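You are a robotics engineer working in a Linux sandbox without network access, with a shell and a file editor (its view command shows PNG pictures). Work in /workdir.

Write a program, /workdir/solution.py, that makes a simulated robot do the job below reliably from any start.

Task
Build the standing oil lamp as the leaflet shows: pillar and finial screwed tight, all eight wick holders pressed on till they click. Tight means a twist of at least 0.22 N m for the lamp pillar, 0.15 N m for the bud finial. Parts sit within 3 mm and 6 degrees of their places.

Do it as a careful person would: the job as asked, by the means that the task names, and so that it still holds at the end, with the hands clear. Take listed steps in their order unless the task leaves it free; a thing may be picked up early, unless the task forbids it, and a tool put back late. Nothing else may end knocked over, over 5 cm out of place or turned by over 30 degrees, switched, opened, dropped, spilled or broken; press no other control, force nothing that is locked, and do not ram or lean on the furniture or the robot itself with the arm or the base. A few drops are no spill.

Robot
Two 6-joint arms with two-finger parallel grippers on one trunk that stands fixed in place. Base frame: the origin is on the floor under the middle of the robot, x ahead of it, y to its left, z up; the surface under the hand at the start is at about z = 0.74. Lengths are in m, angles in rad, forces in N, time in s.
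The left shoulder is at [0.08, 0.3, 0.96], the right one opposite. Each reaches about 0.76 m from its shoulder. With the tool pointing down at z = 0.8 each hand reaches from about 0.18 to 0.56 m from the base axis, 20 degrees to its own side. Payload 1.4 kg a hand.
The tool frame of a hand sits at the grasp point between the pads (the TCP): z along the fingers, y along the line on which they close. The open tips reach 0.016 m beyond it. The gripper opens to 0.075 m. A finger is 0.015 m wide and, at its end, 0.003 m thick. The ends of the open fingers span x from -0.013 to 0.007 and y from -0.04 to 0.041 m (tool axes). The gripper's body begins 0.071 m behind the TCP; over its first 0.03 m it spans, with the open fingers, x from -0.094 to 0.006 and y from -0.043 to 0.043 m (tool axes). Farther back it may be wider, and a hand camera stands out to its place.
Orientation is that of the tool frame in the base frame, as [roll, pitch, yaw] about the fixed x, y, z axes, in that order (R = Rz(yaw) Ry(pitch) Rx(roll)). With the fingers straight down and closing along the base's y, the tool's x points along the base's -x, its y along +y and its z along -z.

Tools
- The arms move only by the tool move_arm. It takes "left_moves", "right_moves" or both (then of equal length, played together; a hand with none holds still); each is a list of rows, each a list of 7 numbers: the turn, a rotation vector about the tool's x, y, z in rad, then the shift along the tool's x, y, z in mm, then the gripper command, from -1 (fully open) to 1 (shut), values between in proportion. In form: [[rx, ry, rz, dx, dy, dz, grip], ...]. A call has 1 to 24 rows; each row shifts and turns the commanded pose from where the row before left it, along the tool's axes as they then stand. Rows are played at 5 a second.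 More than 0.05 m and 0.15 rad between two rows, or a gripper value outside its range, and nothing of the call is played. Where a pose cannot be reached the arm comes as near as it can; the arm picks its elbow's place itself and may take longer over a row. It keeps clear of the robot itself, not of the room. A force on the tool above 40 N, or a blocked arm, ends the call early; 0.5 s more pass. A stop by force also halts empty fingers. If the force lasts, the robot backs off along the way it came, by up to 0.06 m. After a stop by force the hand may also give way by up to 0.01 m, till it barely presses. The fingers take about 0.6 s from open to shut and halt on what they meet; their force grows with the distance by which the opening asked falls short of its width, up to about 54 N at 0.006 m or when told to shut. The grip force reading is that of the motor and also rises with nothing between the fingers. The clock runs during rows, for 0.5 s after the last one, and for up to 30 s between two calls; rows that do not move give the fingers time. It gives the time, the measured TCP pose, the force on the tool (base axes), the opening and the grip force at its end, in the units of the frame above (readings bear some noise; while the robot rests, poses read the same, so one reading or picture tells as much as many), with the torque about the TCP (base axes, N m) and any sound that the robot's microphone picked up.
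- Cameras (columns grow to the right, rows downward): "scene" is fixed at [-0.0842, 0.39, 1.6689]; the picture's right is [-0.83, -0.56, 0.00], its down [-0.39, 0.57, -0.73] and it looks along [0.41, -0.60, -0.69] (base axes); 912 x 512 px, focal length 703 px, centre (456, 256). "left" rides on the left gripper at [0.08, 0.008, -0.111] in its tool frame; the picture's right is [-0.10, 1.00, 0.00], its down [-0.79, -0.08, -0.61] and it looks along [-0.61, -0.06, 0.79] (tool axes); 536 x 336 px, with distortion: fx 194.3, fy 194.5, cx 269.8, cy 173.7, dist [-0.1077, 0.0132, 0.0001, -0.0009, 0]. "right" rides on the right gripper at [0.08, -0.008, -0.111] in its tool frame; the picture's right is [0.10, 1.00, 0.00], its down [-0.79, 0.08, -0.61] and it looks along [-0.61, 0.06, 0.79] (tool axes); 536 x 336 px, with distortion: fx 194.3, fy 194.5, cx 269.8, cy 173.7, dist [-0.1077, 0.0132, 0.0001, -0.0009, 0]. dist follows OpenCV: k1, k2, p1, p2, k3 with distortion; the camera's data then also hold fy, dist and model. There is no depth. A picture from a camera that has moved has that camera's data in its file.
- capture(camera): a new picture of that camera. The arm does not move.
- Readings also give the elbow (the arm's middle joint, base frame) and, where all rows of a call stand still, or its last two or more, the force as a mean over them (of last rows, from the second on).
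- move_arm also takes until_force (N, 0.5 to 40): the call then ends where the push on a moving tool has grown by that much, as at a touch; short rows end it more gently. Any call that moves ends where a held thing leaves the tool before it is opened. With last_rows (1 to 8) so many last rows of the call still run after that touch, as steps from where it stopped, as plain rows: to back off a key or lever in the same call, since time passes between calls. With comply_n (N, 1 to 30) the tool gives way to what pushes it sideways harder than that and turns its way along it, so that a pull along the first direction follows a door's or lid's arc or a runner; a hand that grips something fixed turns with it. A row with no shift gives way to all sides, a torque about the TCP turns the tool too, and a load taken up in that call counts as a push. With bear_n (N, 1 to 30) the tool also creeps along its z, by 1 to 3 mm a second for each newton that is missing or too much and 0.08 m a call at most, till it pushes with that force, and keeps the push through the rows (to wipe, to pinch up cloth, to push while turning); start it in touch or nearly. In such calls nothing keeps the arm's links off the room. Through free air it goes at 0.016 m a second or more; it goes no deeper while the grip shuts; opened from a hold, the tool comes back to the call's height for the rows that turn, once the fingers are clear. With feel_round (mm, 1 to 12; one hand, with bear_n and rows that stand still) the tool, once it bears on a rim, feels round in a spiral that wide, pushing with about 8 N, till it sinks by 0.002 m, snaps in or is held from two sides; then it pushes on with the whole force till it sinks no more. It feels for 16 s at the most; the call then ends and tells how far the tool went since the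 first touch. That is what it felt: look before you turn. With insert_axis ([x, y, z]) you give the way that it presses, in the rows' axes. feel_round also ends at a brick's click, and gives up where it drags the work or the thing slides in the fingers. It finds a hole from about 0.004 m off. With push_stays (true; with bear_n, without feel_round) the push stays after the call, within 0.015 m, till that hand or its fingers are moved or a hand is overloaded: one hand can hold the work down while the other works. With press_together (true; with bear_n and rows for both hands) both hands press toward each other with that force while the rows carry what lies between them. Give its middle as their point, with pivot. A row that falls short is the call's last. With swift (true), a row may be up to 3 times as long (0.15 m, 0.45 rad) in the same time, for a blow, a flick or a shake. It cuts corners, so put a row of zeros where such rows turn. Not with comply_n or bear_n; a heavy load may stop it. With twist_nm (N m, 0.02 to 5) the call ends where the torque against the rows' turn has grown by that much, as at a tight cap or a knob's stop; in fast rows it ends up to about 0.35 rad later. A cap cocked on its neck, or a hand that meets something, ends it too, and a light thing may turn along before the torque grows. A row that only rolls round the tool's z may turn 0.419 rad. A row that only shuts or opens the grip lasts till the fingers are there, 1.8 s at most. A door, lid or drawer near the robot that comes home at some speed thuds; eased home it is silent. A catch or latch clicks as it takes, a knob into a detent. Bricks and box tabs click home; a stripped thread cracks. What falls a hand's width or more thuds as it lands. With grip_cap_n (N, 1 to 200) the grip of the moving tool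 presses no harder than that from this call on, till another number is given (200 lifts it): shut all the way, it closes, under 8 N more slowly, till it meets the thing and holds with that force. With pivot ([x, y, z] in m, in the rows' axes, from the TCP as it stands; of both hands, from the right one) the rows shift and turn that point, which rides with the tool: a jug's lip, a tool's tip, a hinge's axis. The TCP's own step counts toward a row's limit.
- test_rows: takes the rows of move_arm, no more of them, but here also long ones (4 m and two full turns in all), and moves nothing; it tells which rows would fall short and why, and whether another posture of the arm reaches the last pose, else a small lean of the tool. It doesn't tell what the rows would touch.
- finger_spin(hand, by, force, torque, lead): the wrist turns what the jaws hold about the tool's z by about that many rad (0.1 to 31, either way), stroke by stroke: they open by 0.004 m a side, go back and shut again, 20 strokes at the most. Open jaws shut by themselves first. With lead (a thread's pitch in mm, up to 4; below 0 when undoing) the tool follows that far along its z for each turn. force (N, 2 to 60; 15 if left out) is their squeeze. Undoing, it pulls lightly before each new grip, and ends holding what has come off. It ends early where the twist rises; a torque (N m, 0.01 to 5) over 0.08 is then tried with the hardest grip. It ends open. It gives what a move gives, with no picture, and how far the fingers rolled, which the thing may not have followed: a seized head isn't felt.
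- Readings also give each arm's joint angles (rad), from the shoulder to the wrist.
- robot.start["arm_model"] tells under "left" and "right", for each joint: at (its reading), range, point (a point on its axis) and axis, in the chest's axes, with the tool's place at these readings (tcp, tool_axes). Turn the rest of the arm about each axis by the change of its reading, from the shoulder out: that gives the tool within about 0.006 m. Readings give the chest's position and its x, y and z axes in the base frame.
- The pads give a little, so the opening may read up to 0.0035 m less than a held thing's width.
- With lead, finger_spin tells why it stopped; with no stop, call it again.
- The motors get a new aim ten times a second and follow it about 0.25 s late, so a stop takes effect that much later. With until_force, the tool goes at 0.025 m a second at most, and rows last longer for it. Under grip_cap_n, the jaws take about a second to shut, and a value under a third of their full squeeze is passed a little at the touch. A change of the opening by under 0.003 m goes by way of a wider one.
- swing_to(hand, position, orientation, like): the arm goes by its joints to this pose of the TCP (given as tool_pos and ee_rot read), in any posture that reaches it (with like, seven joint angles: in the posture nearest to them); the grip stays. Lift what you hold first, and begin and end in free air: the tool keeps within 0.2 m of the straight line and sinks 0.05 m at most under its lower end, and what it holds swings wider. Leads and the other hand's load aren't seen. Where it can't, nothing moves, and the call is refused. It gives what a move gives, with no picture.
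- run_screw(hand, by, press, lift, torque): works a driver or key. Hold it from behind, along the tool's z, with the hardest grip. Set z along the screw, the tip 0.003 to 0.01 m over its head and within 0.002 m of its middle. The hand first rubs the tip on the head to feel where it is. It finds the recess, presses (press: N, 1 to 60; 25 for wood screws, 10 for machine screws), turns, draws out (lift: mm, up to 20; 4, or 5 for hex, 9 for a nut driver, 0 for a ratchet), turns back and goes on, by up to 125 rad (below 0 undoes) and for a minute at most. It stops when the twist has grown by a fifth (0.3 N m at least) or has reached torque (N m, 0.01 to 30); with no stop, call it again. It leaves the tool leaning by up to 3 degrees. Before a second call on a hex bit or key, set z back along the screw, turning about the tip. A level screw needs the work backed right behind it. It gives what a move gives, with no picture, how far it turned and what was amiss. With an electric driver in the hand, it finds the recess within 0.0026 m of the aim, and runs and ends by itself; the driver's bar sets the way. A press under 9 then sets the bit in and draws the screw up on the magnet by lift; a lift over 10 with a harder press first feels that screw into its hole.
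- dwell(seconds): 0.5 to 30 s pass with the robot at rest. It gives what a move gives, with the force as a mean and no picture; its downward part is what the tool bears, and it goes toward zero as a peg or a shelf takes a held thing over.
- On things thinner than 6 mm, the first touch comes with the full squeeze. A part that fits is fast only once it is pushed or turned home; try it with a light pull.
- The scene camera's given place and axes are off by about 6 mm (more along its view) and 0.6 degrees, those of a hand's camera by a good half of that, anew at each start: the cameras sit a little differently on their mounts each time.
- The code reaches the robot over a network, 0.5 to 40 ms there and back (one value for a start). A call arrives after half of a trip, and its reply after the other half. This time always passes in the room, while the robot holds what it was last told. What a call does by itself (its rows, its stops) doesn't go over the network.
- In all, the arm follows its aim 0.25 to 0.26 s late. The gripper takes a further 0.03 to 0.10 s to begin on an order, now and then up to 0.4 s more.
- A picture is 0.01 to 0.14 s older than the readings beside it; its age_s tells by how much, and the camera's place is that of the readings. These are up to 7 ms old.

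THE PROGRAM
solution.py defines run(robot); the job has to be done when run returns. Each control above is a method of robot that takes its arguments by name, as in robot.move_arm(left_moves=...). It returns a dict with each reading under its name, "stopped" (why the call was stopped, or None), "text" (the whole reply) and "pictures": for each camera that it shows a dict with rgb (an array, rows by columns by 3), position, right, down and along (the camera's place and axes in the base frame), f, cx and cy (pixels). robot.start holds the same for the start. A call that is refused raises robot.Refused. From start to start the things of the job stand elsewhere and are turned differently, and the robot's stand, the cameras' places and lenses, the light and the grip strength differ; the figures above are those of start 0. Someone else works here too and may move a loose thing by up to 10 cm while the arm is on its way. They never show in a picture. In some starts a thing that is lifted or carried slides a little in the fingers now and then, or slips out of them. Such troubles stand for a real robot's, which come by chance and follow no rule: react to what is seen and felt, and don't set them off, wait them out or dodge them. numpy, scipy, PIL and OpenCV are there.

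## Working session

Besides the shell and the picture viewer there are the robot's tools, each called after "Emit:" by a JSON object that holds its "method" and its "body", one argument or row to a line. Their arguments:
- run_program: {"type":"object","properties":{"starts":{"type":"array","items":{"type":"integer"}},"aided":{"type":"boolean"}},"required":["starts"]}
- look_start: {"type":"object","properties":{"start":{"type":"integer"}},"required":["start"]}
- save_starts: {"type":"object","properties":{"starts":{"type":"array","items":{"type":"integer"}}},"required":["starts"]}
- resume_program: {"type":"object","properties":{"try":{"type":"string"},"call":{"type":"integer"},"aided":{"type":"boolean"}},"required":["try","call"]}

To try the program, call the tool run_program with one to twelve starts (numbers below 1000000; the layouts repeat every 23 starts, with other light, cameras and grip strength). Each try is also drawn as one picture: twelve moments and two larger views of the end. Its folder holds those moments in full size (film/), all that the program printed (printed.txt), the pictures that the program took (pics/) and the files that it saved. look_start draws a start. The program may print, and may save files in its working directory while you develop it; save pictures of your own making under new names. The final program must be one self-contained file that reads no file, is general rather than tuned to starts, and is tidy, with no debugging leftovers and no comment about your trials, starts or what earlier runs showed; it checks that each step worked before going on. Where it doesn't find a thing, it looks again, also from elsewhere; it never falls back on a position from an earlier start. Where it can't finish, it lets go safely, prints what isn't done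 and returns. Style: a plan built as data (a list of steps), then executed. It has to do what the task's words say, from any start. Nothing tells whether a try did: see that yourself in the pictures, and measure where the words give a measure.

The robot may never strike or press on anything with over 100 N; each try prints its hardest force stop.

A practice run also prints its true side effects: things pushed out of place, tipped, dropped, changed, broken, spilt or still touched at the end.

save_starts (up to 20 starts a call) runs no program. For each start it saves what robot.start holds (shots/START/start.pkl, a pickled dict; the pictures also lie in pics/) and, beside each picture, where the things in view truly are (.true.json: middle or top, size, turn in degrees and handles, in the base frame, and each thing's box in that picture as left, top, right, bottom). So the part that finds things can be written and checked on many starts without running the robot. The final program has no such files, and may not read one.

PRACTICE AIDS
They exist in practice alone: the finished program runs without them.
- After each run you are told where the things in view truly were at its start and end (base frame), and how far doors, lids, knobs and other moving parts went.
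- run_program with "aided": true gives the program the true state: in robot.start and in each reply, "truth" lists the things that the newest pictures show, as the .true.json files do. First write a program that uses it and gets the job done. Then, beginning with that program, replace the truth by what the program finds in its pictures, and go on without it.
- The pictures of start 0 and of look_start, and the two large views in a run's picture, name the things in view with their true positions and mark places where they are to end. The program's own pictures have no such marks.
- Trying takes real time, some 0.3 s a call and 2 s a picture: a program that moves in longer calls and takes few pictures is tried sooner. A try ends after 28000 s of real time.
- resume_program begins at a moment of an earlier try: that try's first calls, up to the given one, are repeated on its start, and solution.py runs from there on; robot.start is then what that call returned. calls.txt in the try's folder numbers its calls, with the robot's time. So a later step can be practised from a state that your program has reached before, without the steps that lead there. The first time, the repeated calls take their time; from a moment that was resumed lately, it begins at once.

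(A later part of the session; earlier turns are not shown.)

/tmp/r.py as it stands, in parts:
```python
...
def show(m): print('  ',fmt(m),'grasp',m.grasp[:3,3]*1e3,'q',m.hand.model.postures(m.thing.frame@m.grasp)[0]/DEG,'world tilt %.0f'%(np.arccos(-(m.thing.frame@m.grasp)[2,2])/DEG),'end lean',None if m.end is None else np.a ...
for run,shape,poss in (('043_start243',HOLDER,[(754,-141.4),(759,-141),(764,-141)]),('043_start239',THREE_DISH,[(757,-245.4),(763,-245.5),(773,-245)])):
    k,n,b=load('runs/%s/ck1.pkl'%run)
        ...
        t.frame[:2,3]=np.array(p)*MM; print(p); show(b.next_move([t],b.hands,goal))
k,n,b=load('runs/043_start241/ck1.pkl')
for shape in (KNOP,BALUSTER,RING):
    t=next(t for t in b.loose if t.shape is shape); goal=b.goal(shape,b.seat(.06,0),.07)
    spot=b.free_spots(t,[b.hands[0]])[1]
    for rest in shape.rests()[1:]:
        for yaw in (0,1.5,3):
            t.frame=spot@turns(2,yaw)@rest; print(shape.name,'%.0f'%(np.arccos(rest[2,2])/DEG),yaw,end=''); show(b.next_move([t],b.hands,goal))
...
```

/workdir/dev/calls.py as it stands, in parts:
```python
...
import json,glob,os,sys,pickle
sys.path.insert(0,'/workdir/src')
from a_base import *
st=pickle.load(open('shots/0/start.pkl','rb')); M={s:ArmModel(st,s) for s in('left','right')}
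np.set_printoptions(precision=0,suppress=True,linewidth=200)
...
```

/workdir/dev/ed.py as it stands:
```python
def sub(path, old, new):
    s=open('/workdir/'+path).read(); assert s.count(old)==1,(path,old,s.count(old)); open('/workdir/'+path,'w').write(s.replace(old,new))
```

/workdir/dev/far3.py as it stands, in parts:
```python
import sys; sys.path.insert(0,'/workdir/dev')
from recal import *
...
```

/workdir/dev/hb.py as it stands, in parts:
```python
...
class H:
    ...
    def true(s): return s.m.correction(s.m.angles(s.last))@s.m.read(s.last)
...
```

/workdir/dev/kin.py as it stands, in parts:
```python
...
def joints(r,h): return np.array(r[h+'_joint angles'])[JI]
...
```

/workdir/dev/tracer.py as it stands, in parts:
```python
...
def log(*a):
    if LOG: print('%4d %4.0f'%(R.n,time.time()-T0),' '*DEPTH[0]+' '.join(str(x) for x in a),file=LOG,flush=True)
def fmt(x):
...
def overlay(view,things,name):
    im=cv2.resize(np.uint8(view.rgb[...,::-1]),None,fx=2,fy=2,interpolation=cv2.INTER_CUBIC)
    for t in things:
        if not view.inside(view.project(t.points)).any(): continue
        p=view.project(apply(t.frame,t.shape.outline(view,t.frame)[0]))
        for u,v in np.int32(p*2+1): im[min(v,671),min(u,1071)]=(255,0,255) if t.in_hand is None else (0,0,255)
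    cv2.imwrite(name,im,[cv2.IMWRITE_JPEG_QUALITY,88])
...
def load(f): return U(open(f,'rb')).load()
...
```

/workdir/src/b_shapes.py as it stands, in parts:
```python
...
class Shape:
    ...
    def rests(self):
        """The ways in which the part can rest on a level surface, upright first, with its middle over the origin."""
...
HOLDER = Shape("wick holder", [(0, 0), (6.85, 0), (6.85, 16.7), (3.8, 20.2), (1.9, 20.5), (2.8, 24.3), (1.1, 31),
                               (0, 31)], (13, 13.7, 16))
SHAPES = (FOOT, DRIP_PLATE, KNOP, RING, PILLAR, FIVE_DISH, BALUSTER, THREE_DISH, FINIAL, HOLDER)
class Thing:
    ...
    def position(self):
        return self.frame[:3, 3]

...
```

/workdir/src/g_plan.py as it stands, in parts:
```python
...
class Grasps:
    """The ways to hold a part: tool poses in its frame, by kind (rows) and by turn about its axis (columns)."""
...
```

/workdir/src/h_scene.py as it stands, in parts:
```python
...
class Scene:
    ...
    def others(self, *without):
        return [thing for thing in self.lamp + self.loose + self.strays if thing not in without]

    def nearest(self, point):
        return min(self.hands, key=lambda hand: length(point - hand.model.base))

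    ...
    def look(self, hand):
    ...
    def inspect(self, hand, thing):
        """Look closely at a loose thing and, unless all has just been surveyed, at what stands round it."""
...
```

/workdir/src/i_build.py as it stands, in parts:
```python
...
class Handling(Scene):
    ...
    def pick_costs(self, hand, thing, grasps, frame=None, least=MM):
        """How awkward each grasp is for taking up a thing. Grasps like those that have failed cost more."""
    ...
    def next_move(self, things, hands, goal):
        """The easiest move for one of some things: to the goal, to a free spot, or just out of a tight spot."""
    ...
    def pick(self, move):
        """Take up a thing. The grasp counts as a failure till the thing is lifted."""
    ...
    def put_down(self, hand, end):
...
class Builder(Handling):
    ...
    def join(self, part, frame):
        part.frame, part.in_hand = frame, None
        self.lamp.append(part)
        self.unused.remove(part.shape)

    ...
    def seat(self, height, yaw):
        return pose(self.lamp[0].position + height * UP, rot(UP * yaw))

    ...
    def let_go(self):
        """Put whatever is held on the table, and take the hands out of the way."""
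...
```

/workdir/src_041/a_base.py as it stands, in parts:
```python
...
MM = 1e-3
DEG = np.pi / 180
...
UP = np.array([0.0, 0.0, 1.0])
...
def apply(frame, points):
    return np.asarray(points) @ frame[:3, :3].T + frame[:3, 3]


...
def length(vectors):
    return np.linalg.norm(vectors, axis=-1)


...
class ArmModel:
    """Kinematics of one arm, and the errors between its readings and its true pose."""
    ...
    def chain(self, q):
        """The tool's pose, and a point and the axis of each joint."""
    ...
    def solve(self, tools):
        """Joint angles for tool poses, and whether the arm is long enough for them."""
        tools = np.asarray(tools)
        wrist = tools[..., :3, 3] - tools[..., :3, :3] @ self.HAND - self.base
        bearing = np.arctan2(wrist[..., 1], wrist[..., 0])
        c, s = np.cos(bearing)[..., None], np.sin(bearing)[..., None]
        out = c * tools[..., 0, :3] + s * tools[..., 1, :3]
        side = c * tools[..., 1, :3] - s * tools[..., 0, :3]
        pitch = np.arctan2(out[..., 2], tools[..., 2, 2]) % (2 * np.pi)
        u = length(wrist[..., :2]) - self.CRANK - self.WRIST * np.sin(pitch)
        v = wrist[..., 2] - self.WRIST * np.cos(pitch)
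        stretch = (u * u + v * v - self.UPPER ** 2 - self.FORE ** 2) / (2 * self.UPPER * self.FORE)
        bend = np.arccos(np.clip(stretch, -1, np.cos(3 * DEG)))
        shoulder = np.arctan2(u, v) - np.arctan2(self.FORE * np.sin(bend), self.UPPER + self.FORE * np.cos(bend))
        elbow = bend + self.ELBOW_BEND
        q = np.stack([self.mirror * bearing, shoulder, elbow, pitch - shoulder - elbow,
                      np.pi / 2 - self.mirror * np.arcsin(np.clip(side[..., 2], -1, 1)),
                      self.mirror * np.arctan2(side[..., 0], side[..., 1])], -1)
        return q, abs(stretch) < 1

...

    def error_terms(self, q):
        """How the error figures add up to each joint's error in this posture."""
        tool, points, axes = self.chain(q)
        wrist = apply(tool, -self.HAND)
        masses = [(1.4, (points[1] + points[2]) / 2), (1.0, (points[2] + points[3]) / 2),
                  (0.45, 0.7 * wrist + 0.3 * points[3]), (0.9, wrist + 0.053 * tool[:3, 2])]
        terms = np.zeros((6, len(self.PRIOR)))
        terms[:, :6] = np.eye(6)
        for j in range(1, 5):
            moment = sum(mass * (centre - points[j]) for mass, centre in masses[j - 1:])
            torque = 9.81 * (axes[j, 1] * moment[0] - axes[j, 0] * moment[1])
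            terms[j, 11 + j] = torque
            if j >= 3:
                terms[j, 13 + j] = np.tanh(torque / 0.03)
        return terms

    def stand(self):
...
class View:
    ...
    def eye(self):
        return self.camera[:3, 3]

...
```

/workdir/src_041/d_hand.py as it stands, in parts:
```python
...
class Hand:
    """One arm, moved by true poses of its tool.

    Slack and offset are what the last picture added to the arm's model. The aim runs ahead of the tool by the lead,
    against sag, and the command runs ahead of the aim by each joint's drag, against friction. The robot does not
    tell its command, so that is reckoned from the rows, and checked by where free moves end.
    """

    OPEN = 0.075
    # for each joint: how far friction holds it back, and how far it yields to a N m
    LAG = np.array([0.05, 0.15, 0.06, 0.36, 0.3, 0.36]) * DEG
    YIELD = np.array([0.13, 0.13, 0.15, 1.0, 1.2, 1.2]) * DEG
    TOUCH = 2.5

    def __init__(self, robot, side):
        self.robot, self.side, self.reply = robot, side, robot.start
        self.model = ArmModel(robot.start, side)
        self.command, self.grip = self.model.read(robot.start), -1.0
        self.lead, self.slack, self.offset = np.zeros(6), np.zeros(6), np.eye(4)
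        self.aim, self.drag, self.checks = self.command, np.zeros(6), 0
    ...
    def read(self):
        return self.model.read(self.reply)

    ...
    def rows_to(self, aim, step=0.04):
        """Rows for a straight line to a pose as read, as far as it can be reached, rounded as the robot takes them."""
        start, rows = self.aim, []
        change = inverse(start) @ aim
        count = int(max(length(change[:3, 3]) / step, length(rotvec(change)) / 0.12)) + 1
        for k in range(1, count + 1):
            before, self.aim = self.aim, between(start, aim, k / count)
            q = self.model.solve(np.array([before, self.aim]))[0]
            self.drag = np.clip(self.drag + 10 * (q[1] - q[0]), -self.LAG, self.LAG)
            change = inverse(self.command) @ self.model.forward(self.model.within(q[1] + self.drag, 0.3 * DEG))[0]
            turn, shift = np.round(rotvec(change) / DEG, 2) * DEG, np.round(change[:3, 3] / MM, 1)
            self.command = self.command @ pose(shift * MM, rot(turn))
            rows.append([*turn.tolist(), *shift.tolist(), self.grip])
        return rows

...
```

```bash
cd /workdir; sed -i "s#^sub('#sub('src/#" /tmp/e.py; python3 /tmp/e.py; export OMP_NUM_THREADS=1; python3 - <<'E'
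s=open('/tmp/r.py').read()
a,b=s.split("k,n,b=load('runs/043_start241/ck1.pkl')")
open('/tmp/r1.py','w').write(a)
head=a.split('for run,shape')[0]
open('/tmp/r2.py','w').write(head+"k,n,b=load('runs/043_start241/ck1.pkl')"+b.replace('(KNOP,BALUSTER,RING)','(KNOP,)').replace('rests()[1:]','rests()[3:]').replace('(0,1.5,3)','(0,3)'))
E
(timeout 100 python3 -u /tmp/r1.py > /tmp/a.txt 2>&1 & timeout 100 python3 -u /tmp/r2.py > /tmp/b.txt 2>&1; wait); cat /tmp/a.txt /tmp/b.txt
```

```text
(754, -141.4)
   Move(relay R wick h@[ 754.  -141.4  740. ]/0 c12.4 tilt58) grasp [-7.5 -1.6 33.8] q [12.5 81.2 37.6  3.  90.5  2.8] world tilt 58 end lean 0.0
(759, -141)
   Move(relay R wick h@[ 759. -141.  740.]/0 c13.0 tilt59) grasp [-7.5 -1.6 33.6] q [12.4 82.8 35.2  2.9 90.5  2.8] world tilt 59 end lean 0.0
(764, -141)
   Move(relay R wick h@[ 764. -141.  740.]/0 c14.5 tilt59) grasp [-7.5 -1.6 33.6] q [12.3 85.9 28.7  6.2 90.4  2.7] world tilt 59 end lean 0.0
(757, -245.4)
   Move(relay R three-@[ 757.  -245.4  740. ]/60 c9.8 tilt55) grasp [-3.7  6.4 23.9] q [ 5.8 78.7 42.2  3.8 93.7  4.1] world tilt 55 end lean 0.0
(763, -245.5)
   Move(relay R three-@[ 763.  -245.5  740. ]/60 c10.4 tilt55) grasp [-3.7  6.4 23.9] q [ 5.7 81.6 36.3  6.9 93.7  4.1] world tilt 55 end lean 0.0
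(773, -245)
   Move(relay R three-@[ 773. -245.  740.]/60 c12.4 tilt57) grasp [-3.8  6.5 26.9] q [ 5.7 84.4 31.1  7.2 93.8  3.9] world tilt 57 end lean 0.0
knop 129 0   Move(relay R knop@[ 348.2 -600.   768.7]/180 c7.5 tilt105) grasp [-8.5  1.8 11.7] q [-31.5  68.4  54.8  65.5 111.8 -32.7] world tilt 26 end lean 59.99999999999999
knop 129 3   Move(relay R knop@[ 371.6 -601.7  768.7]/-8 c6.5 tilt75) grasp [-8.7  0.  16.3] q [-55.6  34.7 130.1 -31.8  51.7 -30.8] world tilt 54 end lean 50.0
knop 180 0   Move(relay R knop@[ 360. -600.  770.]/180 c6.5 tilt145) grasp [ 4.2 -3.   6.6] q [-62.2  56.1  86.4  39.4  54.9  81.2] world tilt 35 end lean 100.0
knop 180 3   Move(relay R knop@[ 360. -600.  770.]/-8 c6.5 tilt145) grasp [-3.5  3.8  6.6] q [-62.   58.4  81.7  44.3  55.4  76.8] world tilt 35 end lean 100.0
```

```bash
cd /workdir; export OMP_NUM_THREADS=1; python3 - <<'E'
import sys; sys.path.insert(0,'/workdir/dev')
from ed import sub
sub('src/b_shapes.py','(13, 13.7, 16))','(13, 13.7, 19))')
E
cat > /tmp/r3.py <<'E'
import sys; sys.path.insert(0,'/workdir/dev')
import tracer; from tracer import *
k,n,b=load('runs/043_start243/ck1.pkl'); shape=HOLDER
t=max((t for t in b.loose if t.shape is shape),key=lambda t:t.position[0])
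b.loose=[x for x in b.loose if x is t or (x.shape is HOLDER and x.position[0]<.7)]
g=Grasps(shape)
for p in [(749,-144),(754,-141.4),(759,-141),(764,-141)]:
    t.frame[:2,3]=np.array(p)*MM; c=b.pick_costs(b.hands[0],t,g).min(1)
    print(p,' | '.join('L%.0f t%.0f c%.1f'%(apply(g.kinds[k],UP*.009)[2]*1e3,g.tilts[k]/DEG,c[k]) for k in np.argsort(c)[:9]))
E
timeout 60 python3 /tmp/r3.py
```

```text
(749, -144) L16 t55 c6.6 | L19 t56 c6.7 | L13 t55 c6.9 | L19 t55 c7.0 | L16 t56 c7.0 | L19 t57 c7.3 | L16 t54 c7.5 | L13 t54 c7.6 | L29 t58 c7.9
(754, -141.4) L19 t56 c8.0 | L19 t57 c8.0 | L29 t59 c8.2 | L16 t56 c8.3 | L29 t58 c8.3 | L29 t60 c8.6 | L29 t57 c8.7 | L16 t55 c9.4 | L29 t56 c9.5
(759, -141) L29 t59 c8.8 | L29 t60 c9.0 | L29 t58 c9.3 | L19 t57 c10.0 | L29 t57 c10.5 | L29 t61 c11.1 | L19 t56 c13.8 | L29 t56 c14.3 | L13 t-25 cinf
(764, -141) L29 t60 c9.8 | L29 t59 c10.3 | L29 t61 c11.7 | L29 t58 c12.5 | L13 t-25 cinf | L13 t-20 cinf | L13 t-15 cinf | L13 t-10 cinf | L13 t15 cinf
```

```bash
cd /workdir; export OMP_NUM_THREADS=1; ls runs/*/joints.txt | tr '\n' ' '; cat > /tmp/j.py <<'E'
import sys,glob,pickle; sys.path.insert(0,'/workdir/src')
from d_hand import *
np.set_printoptions(precision=2,suppress=True,linewidth=200)
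st=pickle.load(open('shots/0/start.pkl','rb')); M=ArmModel(st,'right')
for f in sorted(glob.glob('runs/*/joints.txt'))[-9:]:
    D=np.loadtxt(f,ndmin=2)
    if len(D)<60: continue
    mv={int(l.split()[0]):l.split() for l in open(f.replace('joints','moves'))}
    D=D[[int(n) in mv for n in D[:,0]]]
    q=D[:,2:8]*DEG; drag=D[:,8:14]; err=D[:,14:20]
    tau=np.array([M.error_terms(x)[[1,2,3,4],[12,13,14,15]] for x in q])
    side=np.array([mv[int(n)][1]=='r' for n in D[:,0]])
    print(f,len(D))
    for s in (True,False):
      for j,name,edges in ((3,'wrist',(0,.35,.7,1.1,1.5,3)),(1,'shoulder',(0,5,8,10,12,20))):
        out=[]
        for lo,hi in zip(edges,edges[1:]):
            t=tau[:,j-1]; ok=(abs(t)>lo)&(abs(t)<=hi)&(q[:,2]>(30 if j==3 else 50)*DEG)&(side==s)
            e=err[:,1:4].sum(1)-0*err[:,1] if j==3 else err[:,j]
            if j==3: e=np.where(q[:,2]>55*DEG,err[:,3],np.nan)
            p=ok&(drag[:,j]>.9*Hand.LAG[j]/DEG); m=ok&(drag[:,j]<-.9*Hand.LAG[j]/DEG)
            p&=np.isfinite(e); m&=np.isfinite(e)
            if p.sum()>2 and m.sum()>2: out.append('%.1f: +%.2f/%.2f half %.2f (%d,%d)'%(np.median(abs(t[ok])),np.median(e[p]),np.median(e[m]),(np.median(e[p])-np.median(e[m]))/2,p.sum(),m.sum()))
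        print('  ','RL'[not s],name,' | '.join(out))
E
timeout 100 python3 /tmp/j.py; sed -n '/^9[3-9] /p;/^1[01][0-9] /p' runs/043_start243/joints.txt
```

```text
runs/022_start7/joints.txt runs/024_start1/joints.txt runs/024_start13/joints.txt runs/024_start15/joints.txt runs/024_start19/joints.txt runs/024_start2/joints.txt runs/024_start4/joints.txt runs/024_start7/joints.txt runs/024_start9/joints.txt runs/030_start0/joints.txt runs/030_start10/joints.txt runs/030_start11/joints.txt runs/030_start12/joints.txt runs/030_start3/joints.txt runs/030_start5/joints.txt runs/030_start6/joints.txt runs/030_start8/joints.txt runs/031_start1/joints.txt runs/031_start13/joints.txt runs/031_start2/joints.txt runs/031_start20/joints.txt runs/031_start3/joints.txt runs/031_start4/joints.txt runs/031_start6/joints.txt runs/031_start9/joints.txt runs/036_start0/joints.txt runs/037_start1/joints.txt runs/037_start13/joints.txt runs/037_start18/joints.txt runs/037_start20/joints.txt runs/037_start32/joints.txt runs/037_start36/joints.txt runs/037_start43/joints.txt runs/037_start9/joints.txt runs/040_start0/joints.txt runs/040_start15/joints.txt runs/040_start18/joints.txt runs/040_start19/joints.txt runs/040_start32/joints.txt runs/040_start36/joints.txt runs/040_start43/joints.txt runs/040_start7/joints.txt runs/043_start239/joints.txt runs/043_start241/joints.txt runs/043_start243/joints.txt runs/040_start18/joints.txt 1424
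   R wrist 0.1: +0.20/-0.34 half 0.27 (12,10) | 0.5: +0.38/-0.64 half 0.51 (33,46) | 0.9: +0.30/-1.21 half 0.75 (36,153)
   R shoulder 1.6: +0.24/-0.15 half 0.19 (5,29) | 6.3: +0.12/-0.33 half 0.22 (35,11) | 9.4: +0.13/-0.47 half 0.30 (43,26) | 10.3: +0.04/-0.65 half 0.35 (110,78) | 12.3: +0.05/-0.57 half 0.31 (7,4)
   L wrist 0.2: +0.42/-0.67 half 0.54 (79,105) | 0.5: +0.58/-0.76 half 0.67 (122,226) | 0.8: +0.54/-1.15 half 0.85 (50,134)
   L shoulder 1.6: +-0.02/-0.11 half 0.04 (9,35) | 6.3: +0.15/-0.26 half 0.20 (95,33) | 9.6: +0.12/-0.44 half 0.28 (140,142) | 10.3: +0.10/-0.33 half 0.22 (187,153)
runs/040_start19/joints.txt 1383
   R wrist 0.1: +0.24/-0.39 half 0.31 (15,8) | 0.5: +0.47/-0.73 half 0.60 (75,181) | 0.8: +0.33/-1.38 half 0.86 (52,144)
   R shoulder 1.6: +-0.06/-0.22 half 0.08 (5,26) | 7.4: +0.20/-0.32 half 0.26 (35,11) | 9.7: +0.20/-0.46 half 0.33 (95,96) | 10.5: +0.09/-0.34 half 0.21 (134,70)
   L wrist 0.1: +0.40/-0.59 half 0.49 (139,223) | 0.4: +0.59/-0.72 half 0.66 (131,177) | 0.8: +0.51/-1.09 half 0.80 (32,55)
   L shoulder 2.9: +0.02/-0.19 half 0.11 (9,37) | 6.9: +0.13/-0.30 half 0.22 (114,59) | 9.2: +0.09/-0.41 half 0.25 (261,206) | 10.5: +0.02/-0.26 half 0.14 (87,11)
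runs/040_start32/joints.txt 1270
   R wrist 0.1: +0.30/-0.36 half 0.33 (18,8) | 0.5: +0.42/-0.57 half 0.50 (21,23) | 1.0: +0.29/-2.61 half 1.45 (32,115) | 1.2: +0.90/-2.95 half 1.93 (4,14)
   R shoulder 2.3: +0.03/-0.18 half 0.10 (11,32) | 7.7: +0.19/-0.35 half 0.27 (29,7) | 9.1: +0.13/-0.45 half 0.29 (22,9) | 11.4: +-0.02/-0.57 half 0.27 (95,41) | 12.8: +-0.05/-0.54 half 0.24 (6,9)
   L wrist 0.1: +0.36/-0.43 half 0.39 (41,104) | 0.6: +0.46/-0.75 half 0.61 (61,132) | 0.9: +0.56/-1.43 half 1.00 (77,196)
   L shoulder 4.2: +0.11/-0.11 half 0.11 (50,44) | 6.3: +0.14/-0.31 half 0.22 (68,17) | 9.4: +0.19/-0.35 half 0.27 (51,51) | 10.6: +0.08/-0.46 half 0.27 (229,182)
runs/040_start36/joints.txt 1762
   R wrist 0.1: +0.29/-0.64 half 0.46 (36,35) | 0.5: +0.36/-0.61 half 0.49 (63,26) | 1.0: +0.27/-1.05 half 0.66 (109,318)
   R shoulder 1.6: +-0.09/-0.10 half 0.00 (22,83) | 7.7: +0.27/-0.08 half 0.18 (70,27) | 9.3: +0.14/-0.53 half 0.33 (48,38) | 10.4: +-0.01/-0.50 half 0.25 (200,105) | 12.1: +0.09/-0.46 half 0.27 (46,11)
   L wrist 0.1: +0.37/-0.50 half 0.44 (39,97) | 0.5: +0.33/-0.91 half 0.62 (132,183) | 0.8: +0.25/-0.92 half 0.58 (74,205)
   L shoulder 3.0: +0.11/-0.13 half 0.12 (46,86) | 6.1: +0.07/-0.29 half 0.18 (107,26) | 9.3: +0.08/-0.48 half 0.28 (86,82) | 10.9: +0.01/-0.51 half 0.26 (192,181)
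runs/040_start43/joints.txt 1413
   R wrist 0.1: +0.27/0.12 half 0.07 (5,8) | 0.6: +0.53/-0.71 half 0.62 (50,95) | 0.7: +0.35/-1.58 half 0.97 (26,130)
   R shoulder 1.6: +-0.12/-0.11 half -0.01 (3,20) | 7.1: +0.11/-0.31 half 0.21 (31,10) | 9.4: +0.25/-0.35 half 0.30 (25,22) | 10.9: +0.16/-0.47 half 0.32 (143,132) | 12.4: +0.08/-0.60 half 0.34 (13,9)
   L wrist 0.3: +0.20/-0.65 half 0.43 (30,77) | 0.6: +0.39/-0.71 half 0.55 (121,181) | 0.8: +0.42/-1.14 half 0.78 (72,131)
   L shoulder 3.6: +0.20/-0.18 half 0.19 (17,29) | 7.2: +0.21/-0.35 half 0.28 (58,14) | 9.4: +0.09/-0.38 half 0.23 (97,88) | 10.6: +0.04/-0.43 half 0.23 (225,165) | 12.2: +0.27/-0.16 half 0.21 (11,6)
runs/040_start7/joints.txt 1528
   R wrist 0.0: +0.49/-0.33 half 0.41 (15,6) | 0.4: +0.38/-0.53 half 0.46 (15,26) | 0.9: +0.45/-2.22 half 1.34 (8,23)
   R shoulder 3.1: +0.07/-0.26 half 0.17 (11,21) | 9.7: +0.18/-0.26 half 0.22 (11,5) | 11.7: +0.25/-0.42 half 0.34 (18,7) | 12.6: +0.16/-0.62 half 0.39 (17,4)
   L wrist 0.1: +0.31/-0.55 half 0.43 (135,275) | 0.5: +0.52/-0.77 half 0.64 (174,353) | 0.8: +0.43/-1.05 half 0.74 (104,194)
   L shoulder 3.6: +0.12/-0.13 half 0.13 (95,72) | 7.2: +0.29/-0.16 half 0.23 (151,121) | 9.1: +0.17/-0.30 half 0.24 (342,293) | 10.5: +0.11/-0.43 half 0.27 (131,66) | 12.2: +0.18/-0.54 half 0.36 (35,10)
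runs/043_start239/joints.txt 57
   R wrist 
   R shoulder 3.4: +-0.11/-0.26 half 0.08 (3,6)
   L wrist 0.5: +0.57/-0.49 half 0.53 (3,7)
   L shoulder 2.6: +0.03/-0.12 half 0.07 (3,9)
runs/043_start243/joints.txt 56
   R wrist 
   R shoulder 3.4: +0.05/-0.32 half 0.19 (3,6)
   L wrist 0.5: +0.40/-0.70 half 0.55 (3,7)
   L shoulder 2.6: +0.12/-0.22 half 0.17 (3,9)
93 6 12.677 68.305 50.817 0.689 90.72 2.849 0.05 -0.15 0.06 -0.36 0.3 -0.294 0.12 -0.767 0.631 -1.01 0.149 -0.313 0.5 1.7 3.3
94 7 12.673 76.748 37.64 5.396 90.716 2.847 0.013 0.15 -0.06 0.36 0.268 -0.313 0.117 -0.1 0.839 0.076 0.159 -0.245 0.5 1.7 3.3
97 6 12.903 77.244 38.497 4.047 90.913 2.97 0.05 0.15 0.06 -0.36 0.3 0.36 0.114 -0.623 1.524 -1.767 0.287 0.462 0.5 1.7 3.3
98 6 12.904 77.753 38.51 3.526 90.914 2.97 0.05 0.15 0.06 -0.36 0.3 0.36 0.106 -0.323 1.25 -1.448 0.32 0.487 0.5 1.7 3.3
99 6 12.856 78.259 39.058 2.472 90.872 2.946 -0.05 0.15 0.06 -0.36 -0.115 0.122 0.044 -0.537 1.867 -1.908 -0.161 0.205 0.0 1.1 1.5
100 6 12.873 78.748 39.479 1.562 90.887 2.955 0.05 0.15 0.06 -0.36 0.033 0.208 0.125 -0.574 1.837 -1.733 -0.036 0.294 -0.6 1.2 0.4
101 6 12.87 79.226 39.699 0.866 90.884 2.953 0.018 0.15 0.06 -0.36 0.005 0.192 0.115 -0.214 1.301 -1.671 -0.039 0.28 -0.9 1.0 0.0
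102 6 12.881 79.775 39.224 0.791 90.894 2.959 0.05 0.15 -0.06 -0.36 0.104 0.249 0.138 -0.195 1.171 -1.386 0.147 0.354 -0.6 1.2 -0.4
103 6 12.867 79.897 39.517 0.376 90.882 2.952 -0.05 0.15 0.06 -0.36 -0.021 0.177 0.086 -0.342 1.012 -1.481 -0.023 0.267 -0.9 1.0 -1.2
104 6 12.901 80.221 38.549 1.02 90.912 2.969 0.05 0.15 -0.06 0.36 0.278 0.348 0.097 -0.29 1.27 -0.097 0.213 0.459 -0.0 1.6 0.9
105 6 12.838 80.144 38.885 1.279 90.798 3.039 -0.05 -0.15 0.06 0.36 -0.3 0.36 0.083 -0.626 0.752 0.129 -0.186 0.531 -1.7 0.8 -1.5
106 6 12.858 80.186 38.415 1.707 90.815 3.049 0.05 0.15 -0.06 0.36 -0.123 0.36 0.108 -0.345 1.327 -0.263 -0.132 0.453 -1.2 1.1 0.1
107 6 12.827 80.013 39.127 1.168 90.789 3.034 -0.05 -0.15 0.06 -0.36 -0.3 0.204 0.111 -0.859 1.477 -1.603 -0.348 0.285 -1.9 0.6 -1.4
108 6 12.894 80.327 38.031 1.951 90.846 3.068 0.05 0.15 -0.06 0.36 0.278 0.36 0.073 -0.136 0.266 0.007 0.13 0.475 -0.9 1.5 0.5
109 6 12.845 80.588 37.282 2.439 90.804 3.043 -0.05 0.15 -0.06 0.36 -0.147 0.112 0.109 -0.34 1.004 0.289 -0.124 0.219 -0.1 1.2 1.4
110 6 12.891 80.035 38.883 1.39 90.843 3.066 0.05 -0.15 0.06 -0.36 0.246 0.341 0.037 -1.045 1.381 -1.273 0.08 0.427 -1.8 1.3 -0.5
111 6 12.818 80.195 37.949 2.163 90.781 3.029 -0.05 0.15 -0.06 0.36 -0.3 -0.023 0.055 -0.187 0.128 0.433 -0.321 0.125 -0.6 0.8 2.0
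115 3 12.818 80.195 37.949 2.163 90.781 3.029 -0.05 0.15 -0.06 0.36 -0.3 -0.023 0.11 -0.574 1.452 -0.733 -0.361 0.075 -0.6 0.8 2.0
119 8 12.815 76.642 38.231 5.432 90.778 3.027 -0.05 -0.15 -0.06 0.36 -0.3 -0.041 0.11 -1.106 1.147 -0.32 -0.309 0.072 -0.6 0.8 2.0
```

```bash
cd /workdir; export OMP_NUM_THREADS=1; python3 - <<'E'
import sys; sys.path.insert(0,'/workdir/dev')
from ed import sub
sub('src/a_base.py','''    def error_terms(self, q):
        """How the error figures add up to each joint's error in this posture."""
        tool, points, axes = self.chain(q)
        wrist = apply(tool, -self.HAND)
        masses = [(1.4, (points[1] + points[2]) / 2), (1.0, (points[2] + points[3]) / 2),
                  (0.45, 0.7 * wrist + 0.3 * points[3]), (0.9, wrist + 0.053 * tool[:3, 2])]
        terms = np.zeros((6, len(self.PRIOR)))
        terms[:, :6] = np.eye(6)
        for j in range(1, 5):
            moment = sum(mass * (centre - points[j]) for mass, centre in masses[j - 1:])
            torque = 9.81 * (axes[j, 1] * moment[0] - axes[j, 0] * moment[1])
            terms[j, 11 + j] = torque
            if j >= 3:
                terms[j, 13 + j] = np.tanh(torque / 0.03)
        return terms
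''','''    def torques(self, q):
        """The torque of the arm's weight about each joint."""
        tool, points, axes = self.chain(q)
        wrist, torques = apply(tool, -self.HAND), np.zeros(6)
        masses = [(1.4, (points[1] + points[2]) / 2), (1.0, (points[2] + points[3]) / 2),
                  (0.45, 0.7 * wrist + 0.3 * points[3]), (0.9, wrist + 0.053 * tool[:3, 2])]
        for j in range(1, 5):
            moment = sum(mass * (centre - points[j]) for mass, centre in masses[j - 1:])
            torques[j] = 9.81 * (axes[j, 1] * moment[0] - axes[j, 0] * moment[1])
        return torques

    def error_terms(self, q):
        """How the error figures add up to each joint's error in this posture."""
        torques = np.diag(self.torques(q))
        return np.hstack([np.eye(6), np.zeros((6, 6)), torques[:, 1:5], np.tanh(torques[:, 3:5] / 0.03),
                          np.zeros((6, 5))])
''')
sub('src/d_hand.py','''    # for each joint: how far friction holds it back, and how far it yields to a N m
    LAG = np.array([0.05, 0.15, 0.06, 0.36, 0.3, 0.36]) * DEG
''','''    # for each joint: how far friction holds it back, at least and for each N m it bears, and how far it yields to a N m
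    LAG = np.array([0.05, 0.15, 0.06, 0.36, 0.3, 0.36]) * DEG
    LOADED_LAG = np.array([0.0, 0.019, 0.0, 0.68, 0.6, 0.0]) * DEG
''')
sub('src/d_hand.py','''            self.drag = np.clip(self.drag + 10 * (q[1] - q[0]), -self.LAG, self.LAG)
''','''            lag = np.maximum(self.LAG, self.LOADED_LAG * abs(self.model.torques(q[1])))
            self.drag = np.clip(self.drag + 10 * (q[1] - q[0]), -lag, lag)
''')
sub('src/g_plan.py','''            self.cost += 180 * np.maximum(level - heights[-1], 0)
''','''            self.cost += 180 * np.maximum(level - heights[-1], 0) + 2 * (level == self.WICK_HEIGHT)
''')
E
python3 - <<'E'
import sys,pickle,numpy as np,importlib.util
def mod(p):
    s=importlib.util.spec_from_file_location('m',p); m=importlib.util.module_from_spec(s); s.loader.exec_module(m); return m
st=pickle.load(open('/workdir/shots/0/start.pkl','rb')); q=np.array([.3,.8,1.2,.4,1.1,.3])
print(abs(mod('/workdir/src/a_base.py').ArmModel(st,'left').error_terms(q)-mod('/workdir/src_041/a_base.py').ArmModel(st,'left').error_terms(q)).max())
import json
for s in (32,43,238,239,241,243):
    d=json.load(open('/workdir/shots/%d/pics/000_scene.true.json'%s)); d=d if isinstance(d,list) else d['things']
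    print(s,[t.get('centre') for t in d if 'foot' in t['name']])
E
cat > solution.py <<'E'
import sys,os
sys.path.insert(0,'/workdir/dev')
import tracer
from tracer import *
def run(robot):
    foot=next(t for t in robot.start['truth'] if 'foot' in t['name'])['centre']
    if abs(foot[1]+0.164)<0.002: return tracer.run(robot,last=5,attempts=3)
    tracer.run(robot,last=1,attempts=2); R=tracer.R; k,n,b=load('ck1.pkl')
    shut=Hand.shut
    def shots(s,tag):
        v=b.look(s); overlay(v,b.others(),'ov/%s%d.jpg'%(tag,v.n)); log(tag,v.n,fmt(s.tool),s.q/DEG,[(t['name'][:5],t['centre']) for t in R.truth if t['centre'][0]>.7])
    def shut_(s,w):
        sl=s.slack; shots(s,'pre'); s.slack=sl
        shut(s,w)
    Hand.shut=shut_
    far=lambda t: length((t.position-b.nearest(t.position).model.base)[:2])
    things=sorted([t for t in b.loose if far(t)>.665],key=far)
    for thing in things:
        log('thing',fmt(thing),far(thing))
        goal=b.goal(thing.shape,b.seat(.1,0),.03)
        try:
            for rep in range(2):
                m=b.next_move([thing],[b.nearest(thing.position)],goal); b.inspect(m.hand,thing); m=b.next_move([thing],[m.hand],goal); log('grasp',m.grasp[:3,3]*1e3,m.width)
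                home=thing.frame; b.pick(m); print('picked',thing.shape.name)
                b.put_down(m.hand,home if rep==0 or m.final or m.end is None else m.end); b.surveyed=True
        except Trouble as e: print('TROUBLE',e); log('TROUBLE',e); b.let_go()
E
```

```text
0.0
32 [[0.567, 0.052, 0.797]]
43 [[0.515, 0.009, 0.797]]
238 [[0.469, -0.353, 0.797]]
239 [[0.567, 0.052, 0.797]]
241 [[0.531, -0.164, 0.797]]
243 [[0.557, 0.076, 0.797]]
```

Emit:
{"method": "run_program", "body": {
  "starts": [241,32,243,239],
  "aided": true
}}

```text
start 241: the program ran to its end; ended at 815 s after 620 calls; force stops 2, the hardest at 40 N; side effects: ol wick3 on the floor; ol foot is still touched; picture: runs/044_start241/film.png
truly, at the start (base frame, m): oil lamp foot middle [0.531, -0.164, 0.797], turned -89.0 degrees; drip plate middle [0.572, -0.32, 0.752], turned -89.0 degrees; pot-shaped knop middle [0.386, 0.013, 0.755], turned -99.0 degrees; ribbed ring middle [0.322, 0.018, 0.749], turned -133.0 degrees; five-beaked oil dish middle [0.515, 0.041, 0.752], turned -82.0 degrees; lamp baluster middle [0.363, 0.104, 0.756], turned -92.0 degrees; three-beaked oil dish middle [0.472, -0.46, 0.751], turned -61.0 degrees; lamp pillar middle [0.364, -0.468, 0.804], turned 120.0 degrees; bud finial middle [0.388, -0.326, 0.764], turned 142.0 degrees; wick holder middle [0.444, 0.167, 0.755], turned -61.0 degrees; wick holder middle [0.388, -0.254, 0.755], turned 4.0 degrees; wick holder middle [0.342, -0.181, 0.767], turned 88.0 degrees; wick holder middle [0.306, -0.37, 0.755], turned 105.0 degrees; wick holder middle [0.335, -0.118, 0.767], turned -172.0 degrees; wick holder middle [0.513, -0.066, 0.755], turned 178.0 degrees; wick holder middle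 [0.335, -0.318, 0.755], turned -149.0 degrees
truly, at the end (base frame, m): oil lamp foot middle [0.37, -0.28, 0.786], turned -87.0 degrees; drip plate middle [0.377, -0.275, 0.789], turned -2.0 degrees; pot-shaped knop middle [0.356, -0.29, 0.779], turned -59.0 degrees; ribbed ring middle [0.337, -0.304, 0.771], turned 134.0 degrees; five-beaked oil dish middle [0.515, 0.041, 0.752], turned -82.0 degrees; lamp baluster middle [0.363, 0.104, 0.756], turned -92.0 degrees; three-beaked oil dish middle [0.472, -0.46, 0.751], turned -61.0 degrees; lamp pillar middle [0.281, -0.344, 0.748], turned 117.0 degrees; bud finial middle [0.329, -0.275, 0.764], turned 117.0 degrees; wick holder middle [0.444, 0.167, 0.755], turned -61.0 degrees; wick holder middle [0.34, -0.173, 0.767], turned 89.0 degrees; wick holder middle [0.332, -0.11, 0.767], turned -171.0 degrees; wick holder middle [0.513, -0.066, 0.755], turned 178.0 degrees; wick holder middle [0.317, -0.299, 0.747], turned -150.0 degrees; wick holder middle [0.314, -0.25, 0.755], turned -168.0 degrees; wick holder board middle [0.372, -0.116, 0.748], turned -89.0 degrees
1 slide the drip plate on TROUBLE the drip plate is not where it was call 87
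4 screw the pillar tight TROUBLE stopped in row 24 (right hand): the force on the tool passed its limit at 40 N (the readings are from after the stop); the commanded pose is now the measured one call 468
4 screw the pillar tight TROUBLE the pillar slipped out of the fingers call 473
4 screw the pillar tight TROUBLE stopped in row 7 (right hand): the force on the tool passed its limit at 40 N (the readings are from after the stop); the commanded pose is now the measured one call 620

start 32: the program ran to its end; ended at 353 s after 225 calls; force stops 1, the hardest at 84 N; side effects: none; picture: runs/044_start32/film.png
truly, at the start (base frame, m): oil lamp foot middle [0.567, 0.052, 0.797], turned -50.0 degrees; drip plate middle [0.675, -0.039, 0.752], turned -45.0 degrees; pot-shaped knop middle [0.279, 0.328, 0.755], turned -158.0 degrees; ribbed ring middle [0.366, 0.284, 0.749], turned -78.0 degrees; five-beaked oil dish middle [0.435, 0.175, 0.752], turned -44.0 degrees; lamp baluster middle [0.234, 0.13, 0.756], turned 126.0 degrees; three-beaked oil dish middle [0.76, -0.235, 0.751], turned -94.0 degrees; lamp pillar middle [0.582, -0.098, 0.804], turned -30.0 degrees; bud finial middle [0.621, -0.155, 0.764], turned -148.0 degrees; wick holder middle [0.419, 0.057, 0.767], turned 37.0 degrees; wick holder middle [0.283, 0.154, 0.755], turned 162.0 degrees; wick holder middle [0.747, -0.08, 0.755], turned -69.0 degrees; wick holder middle [0.389, -0.056, 0.755], turned 49.0 degrees; wick holder middle [0.317, 0.084, 0.755], turned 64.0 degrees; wick holder middle [0.404, -0.116, 0.755], turned -153.0 degrees; wick holder middle [0.327, 0.035, 0.755], turned 145.0 degrees
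truly, at the end (base frame, m): oil lamp foot middle [0.567, 0.052, 0.797], turned -50.0 degrees; drip plate middle [0.675, -0.039, 0.752], turned -45.0 degrees; pot-shaped knop middle [0.279, 0.328, 0.755], turned -158.0 degrees; ribbed ring middle [0.366, 0.284, 0.749], turned -78.0 degrees; five-beaked oil dish middle [0.435, 0.175, 0.752], turned -44.0 degrees; lamp baluster middle [0.234, 0.13, 0.756], turned 126.0 degrees; three-beaked oil dish middle [0.773, -0.236, 0.751], turned -93.0 degrees; lamp pillar middle [0.582, -0.098, 0.804], turned -30.0 degrees; bud finial middle [0.621, -0.155, 0.764], turned -148.0 degrees; wick holder middle [0.419, 0.057, 0.767], turned 37.0 degrees; wick holder middle [0.283, 0.154, 0.755], turned 162.0 degrees; wick holder middle [0.747, -0.08, 0.755], turned -69.0 degrees; wick holder middle [0.389, -0.056, 0.755], turned 49.0 degrees; wick holder middle [0.317, 0.084, 0.755], turned 64.0 degrees; wick holder middle [0.404, -0.116, 0.755], turned -153.0 degrees; wick holder middle [0.327, 0.035, 0.755], turned 145.0 degrees
done 78 calls 169 s, cpu 50
picked three-beaked dish
picked three-beaked dish
TROUBLE stopped in row 5 (right hand): the force on the tool passed its limit at 84 N (the readings are from after the stop); the commanded pose is now the measured one

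start 243: the program ran to its end; ended at 296 s after 182 calls; force stops 0; side effects: none; picture: runs/044_start243/film.png
truly, at the start (base frame, m): oil lamp foot middle [0.557, 0.076, 0.797], turned -49.0 degrees; drip plate middle [0.653, -0.037, 0.752], turned -36.0 degrees; pot-shaped knop middle [0.321, 0.129, 0.755], turned 139.0 degrees; ribbed ring middle [0.242, 0.241, 0.749], turned 149.0 degrees; five-beaked oil dish middle [0.43, 0.186, 0.752], turned -46.0 degrees; lamp baluster middle [0.328, 0.298, 0.756], turned -79.0 degrees; three-beaked oil dish middle [0.71, -0.225, 0.751], turned -48.0 degrees; lamp pillar middle [0.575, -0.125, 0.804], turned 168.0 degrees; bud finial middle [0.657, -0.308, 0.764], turned 137.0 degrees; wick holder middle [0.436, -0.145, 0.755], turned 13.0 degrees; wick holder middle [0.273, 0.069, 0.755], turned 155.0 degrees; wick holder middle [0.76, -0.146, 0.755], turned 168.0 degrees; wick holder middle [0.273, 0.147, 0.755], turned -55.0 degrees; wick holder middle [0.528, -0.226, 0.755], turned -13.0 degrees; wick holder middle [0.433, 0.033, 0.755], turned 4.0 degrees; wick holder middle [0.354, -0.062, 0.755], turned -111.0 degrees
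truly, at the end (base frame, m): oil lamp foot middle [0.557, 0.076, 0.797], turned -49.0 degrees; drip plate middle [0.653, -0.037, 0.752], turned -36.0 degrees; pot-shaped knop middle [0.321, 0.129, 0.755], turned 139.0 degrees; ribbed ring middle [0.242, 0.241, 0.749], turned 149.0 degrees; five-beaked oil dish middle [0.43, 0.186, 0.752], turned -46.0 degrees; lamp baluster middle [0.328, 0.298, 0.756], turned -79.0 degrees; three-beaked oil dish middle [0.71, -0.225, 0.751], turned -48.0 degrees; lamp pillar middle [0.575, -0.125, 0.804], turned 168.0 degrees; bud finial middle [0.657, -0.308, 0.764], turned 137.0 degrees; wick holder middle [0.436, -0.145, 0.755], turned 13.0 degrees; wick holder middle [0.273, 0.069, 0.755], turned 155.0 degrees; wick holder middle [0.781, -0.145, 0.755], turned 113.0 degrees; wick holder middle [0.273, 0.147, 0.755], turned -55.0 degrees; wick holder middle [0.528, -0.226, 0.755], turned -13.0 degrees; wick holder middle [0.433, 0.033, 0.755], turned 4.0 degrees; wick holder middle [0.354, -0.062, 0.755], turned -111.0 degrees
done 80 calls 174 s, cpu 50
picked wick holder
TROUBLE the fingers did not close on the part

start 239: the program ran to its end; ended at 325 s after 207 calls; force stops 1, the hardest at 40 N; side effects: ol wick7 on the floor; picture: runs/044_start239/film.png
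truly, at the start (base frame, m): oil lamp foot middle [0.567, 0.052, 0.797], turned -50.0 degrees; drip plate middle [0.675, -0.039, 0.752], turned -45.0 degrees; pot-shaped knop middle [0.279, 0.328, 0.755], turned -158.0 degrees; ribbed ring middle [0.366, 0.284, 0.749], turned -78.0 degrees; five-beaked oil dish middle [0.435, 0.175, 0.752], turned -44.0 degrees; lamp baluster middle [0.234, 0.13, 0.756], turned 126.0 degrees; three-beaked oil dish middle [0.76, -0.235, 0.751], turned -94.0 degrees; lamp pillar middle [0.582, -0.098, 0.804], turned -30.0 degrees; bud finial middle [0.621, -0.155, 0.764], turned -148.0 degrees; wick holder middle [0.419, 0.057, 0.767], turned 37.0 degrees; wick holder middle [0.283, 0.154, 0.755], turned 162.0 degrees; wick holder middle [0.747, -0.08, 0.755], turned -69.0 degrees; wick holder middle [0.389, -0.056, 0.755], turned 49.0 degrees; wick holder middle [0.317, 0.084, 0.755], turned 64.0 degrees; wick holder middle [0.404, -0.116, 0.755], turned -153.0 degrees; wick holder middle [0.327, 0.035, 0.755], turned 145.0 degrees
truly, at the end (base frame, m): oil lamp foot middle [0.567, 0.052, 0.797], turned -50.0 degrees; drip plate middle [0.675, -0.039, 0.752], turned -45.0 degrees; pot-shaped knop middle [0.279, 0.328, 0.755], turned -158.0 degrees; ribbed ring middle [0.366, 0.284, 0.749], turned -78.0 degrees; five-beaked oil dish middle [0.435, 0.175, 0.752], turned -44.0 degrees; lamp baluster middle [0.234, 0.13, 0.756], turned 126.0 degrees; three-beaked oil dish middle [0.771, -0.238, 0.751], turned -88.0 degrees; lamp pillar middle [0.582, -0.098, 0.804], turned -30.0 degrees; bud finial middle [0.621, -0.155, 0.764], turned -148.0 degrees; wick holder middle [0.419, 0.057, 0.767], turned 37.0 degrees; wick holder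 middle [0.283, 0.154, 0.755], turned 162.0 degrees; wick holder middle [0.747, -0.08, 0.755], turned -69.0 degrees; wick holder middle [0.389, -0.056, 0.755], turned 49.0 degrees; wick holder middle [0.317, 0.084, 0.755], turned 64.0 degrees; wick holder middle [0.404, -0.116, 0.755], turned -153.0 degrees; wick holder middle [0.327, 0.035, 0.755], turned 145.0 degrees
done 78 calls 173 s, cpu 51
picked three-beaked dish
picked three-beaked dish
TROUBLE stopped in row 16 (right hand): the force on the tool passed its limit at 40 N (the readings are from after the stop); the commanded pose is now the measured one
```

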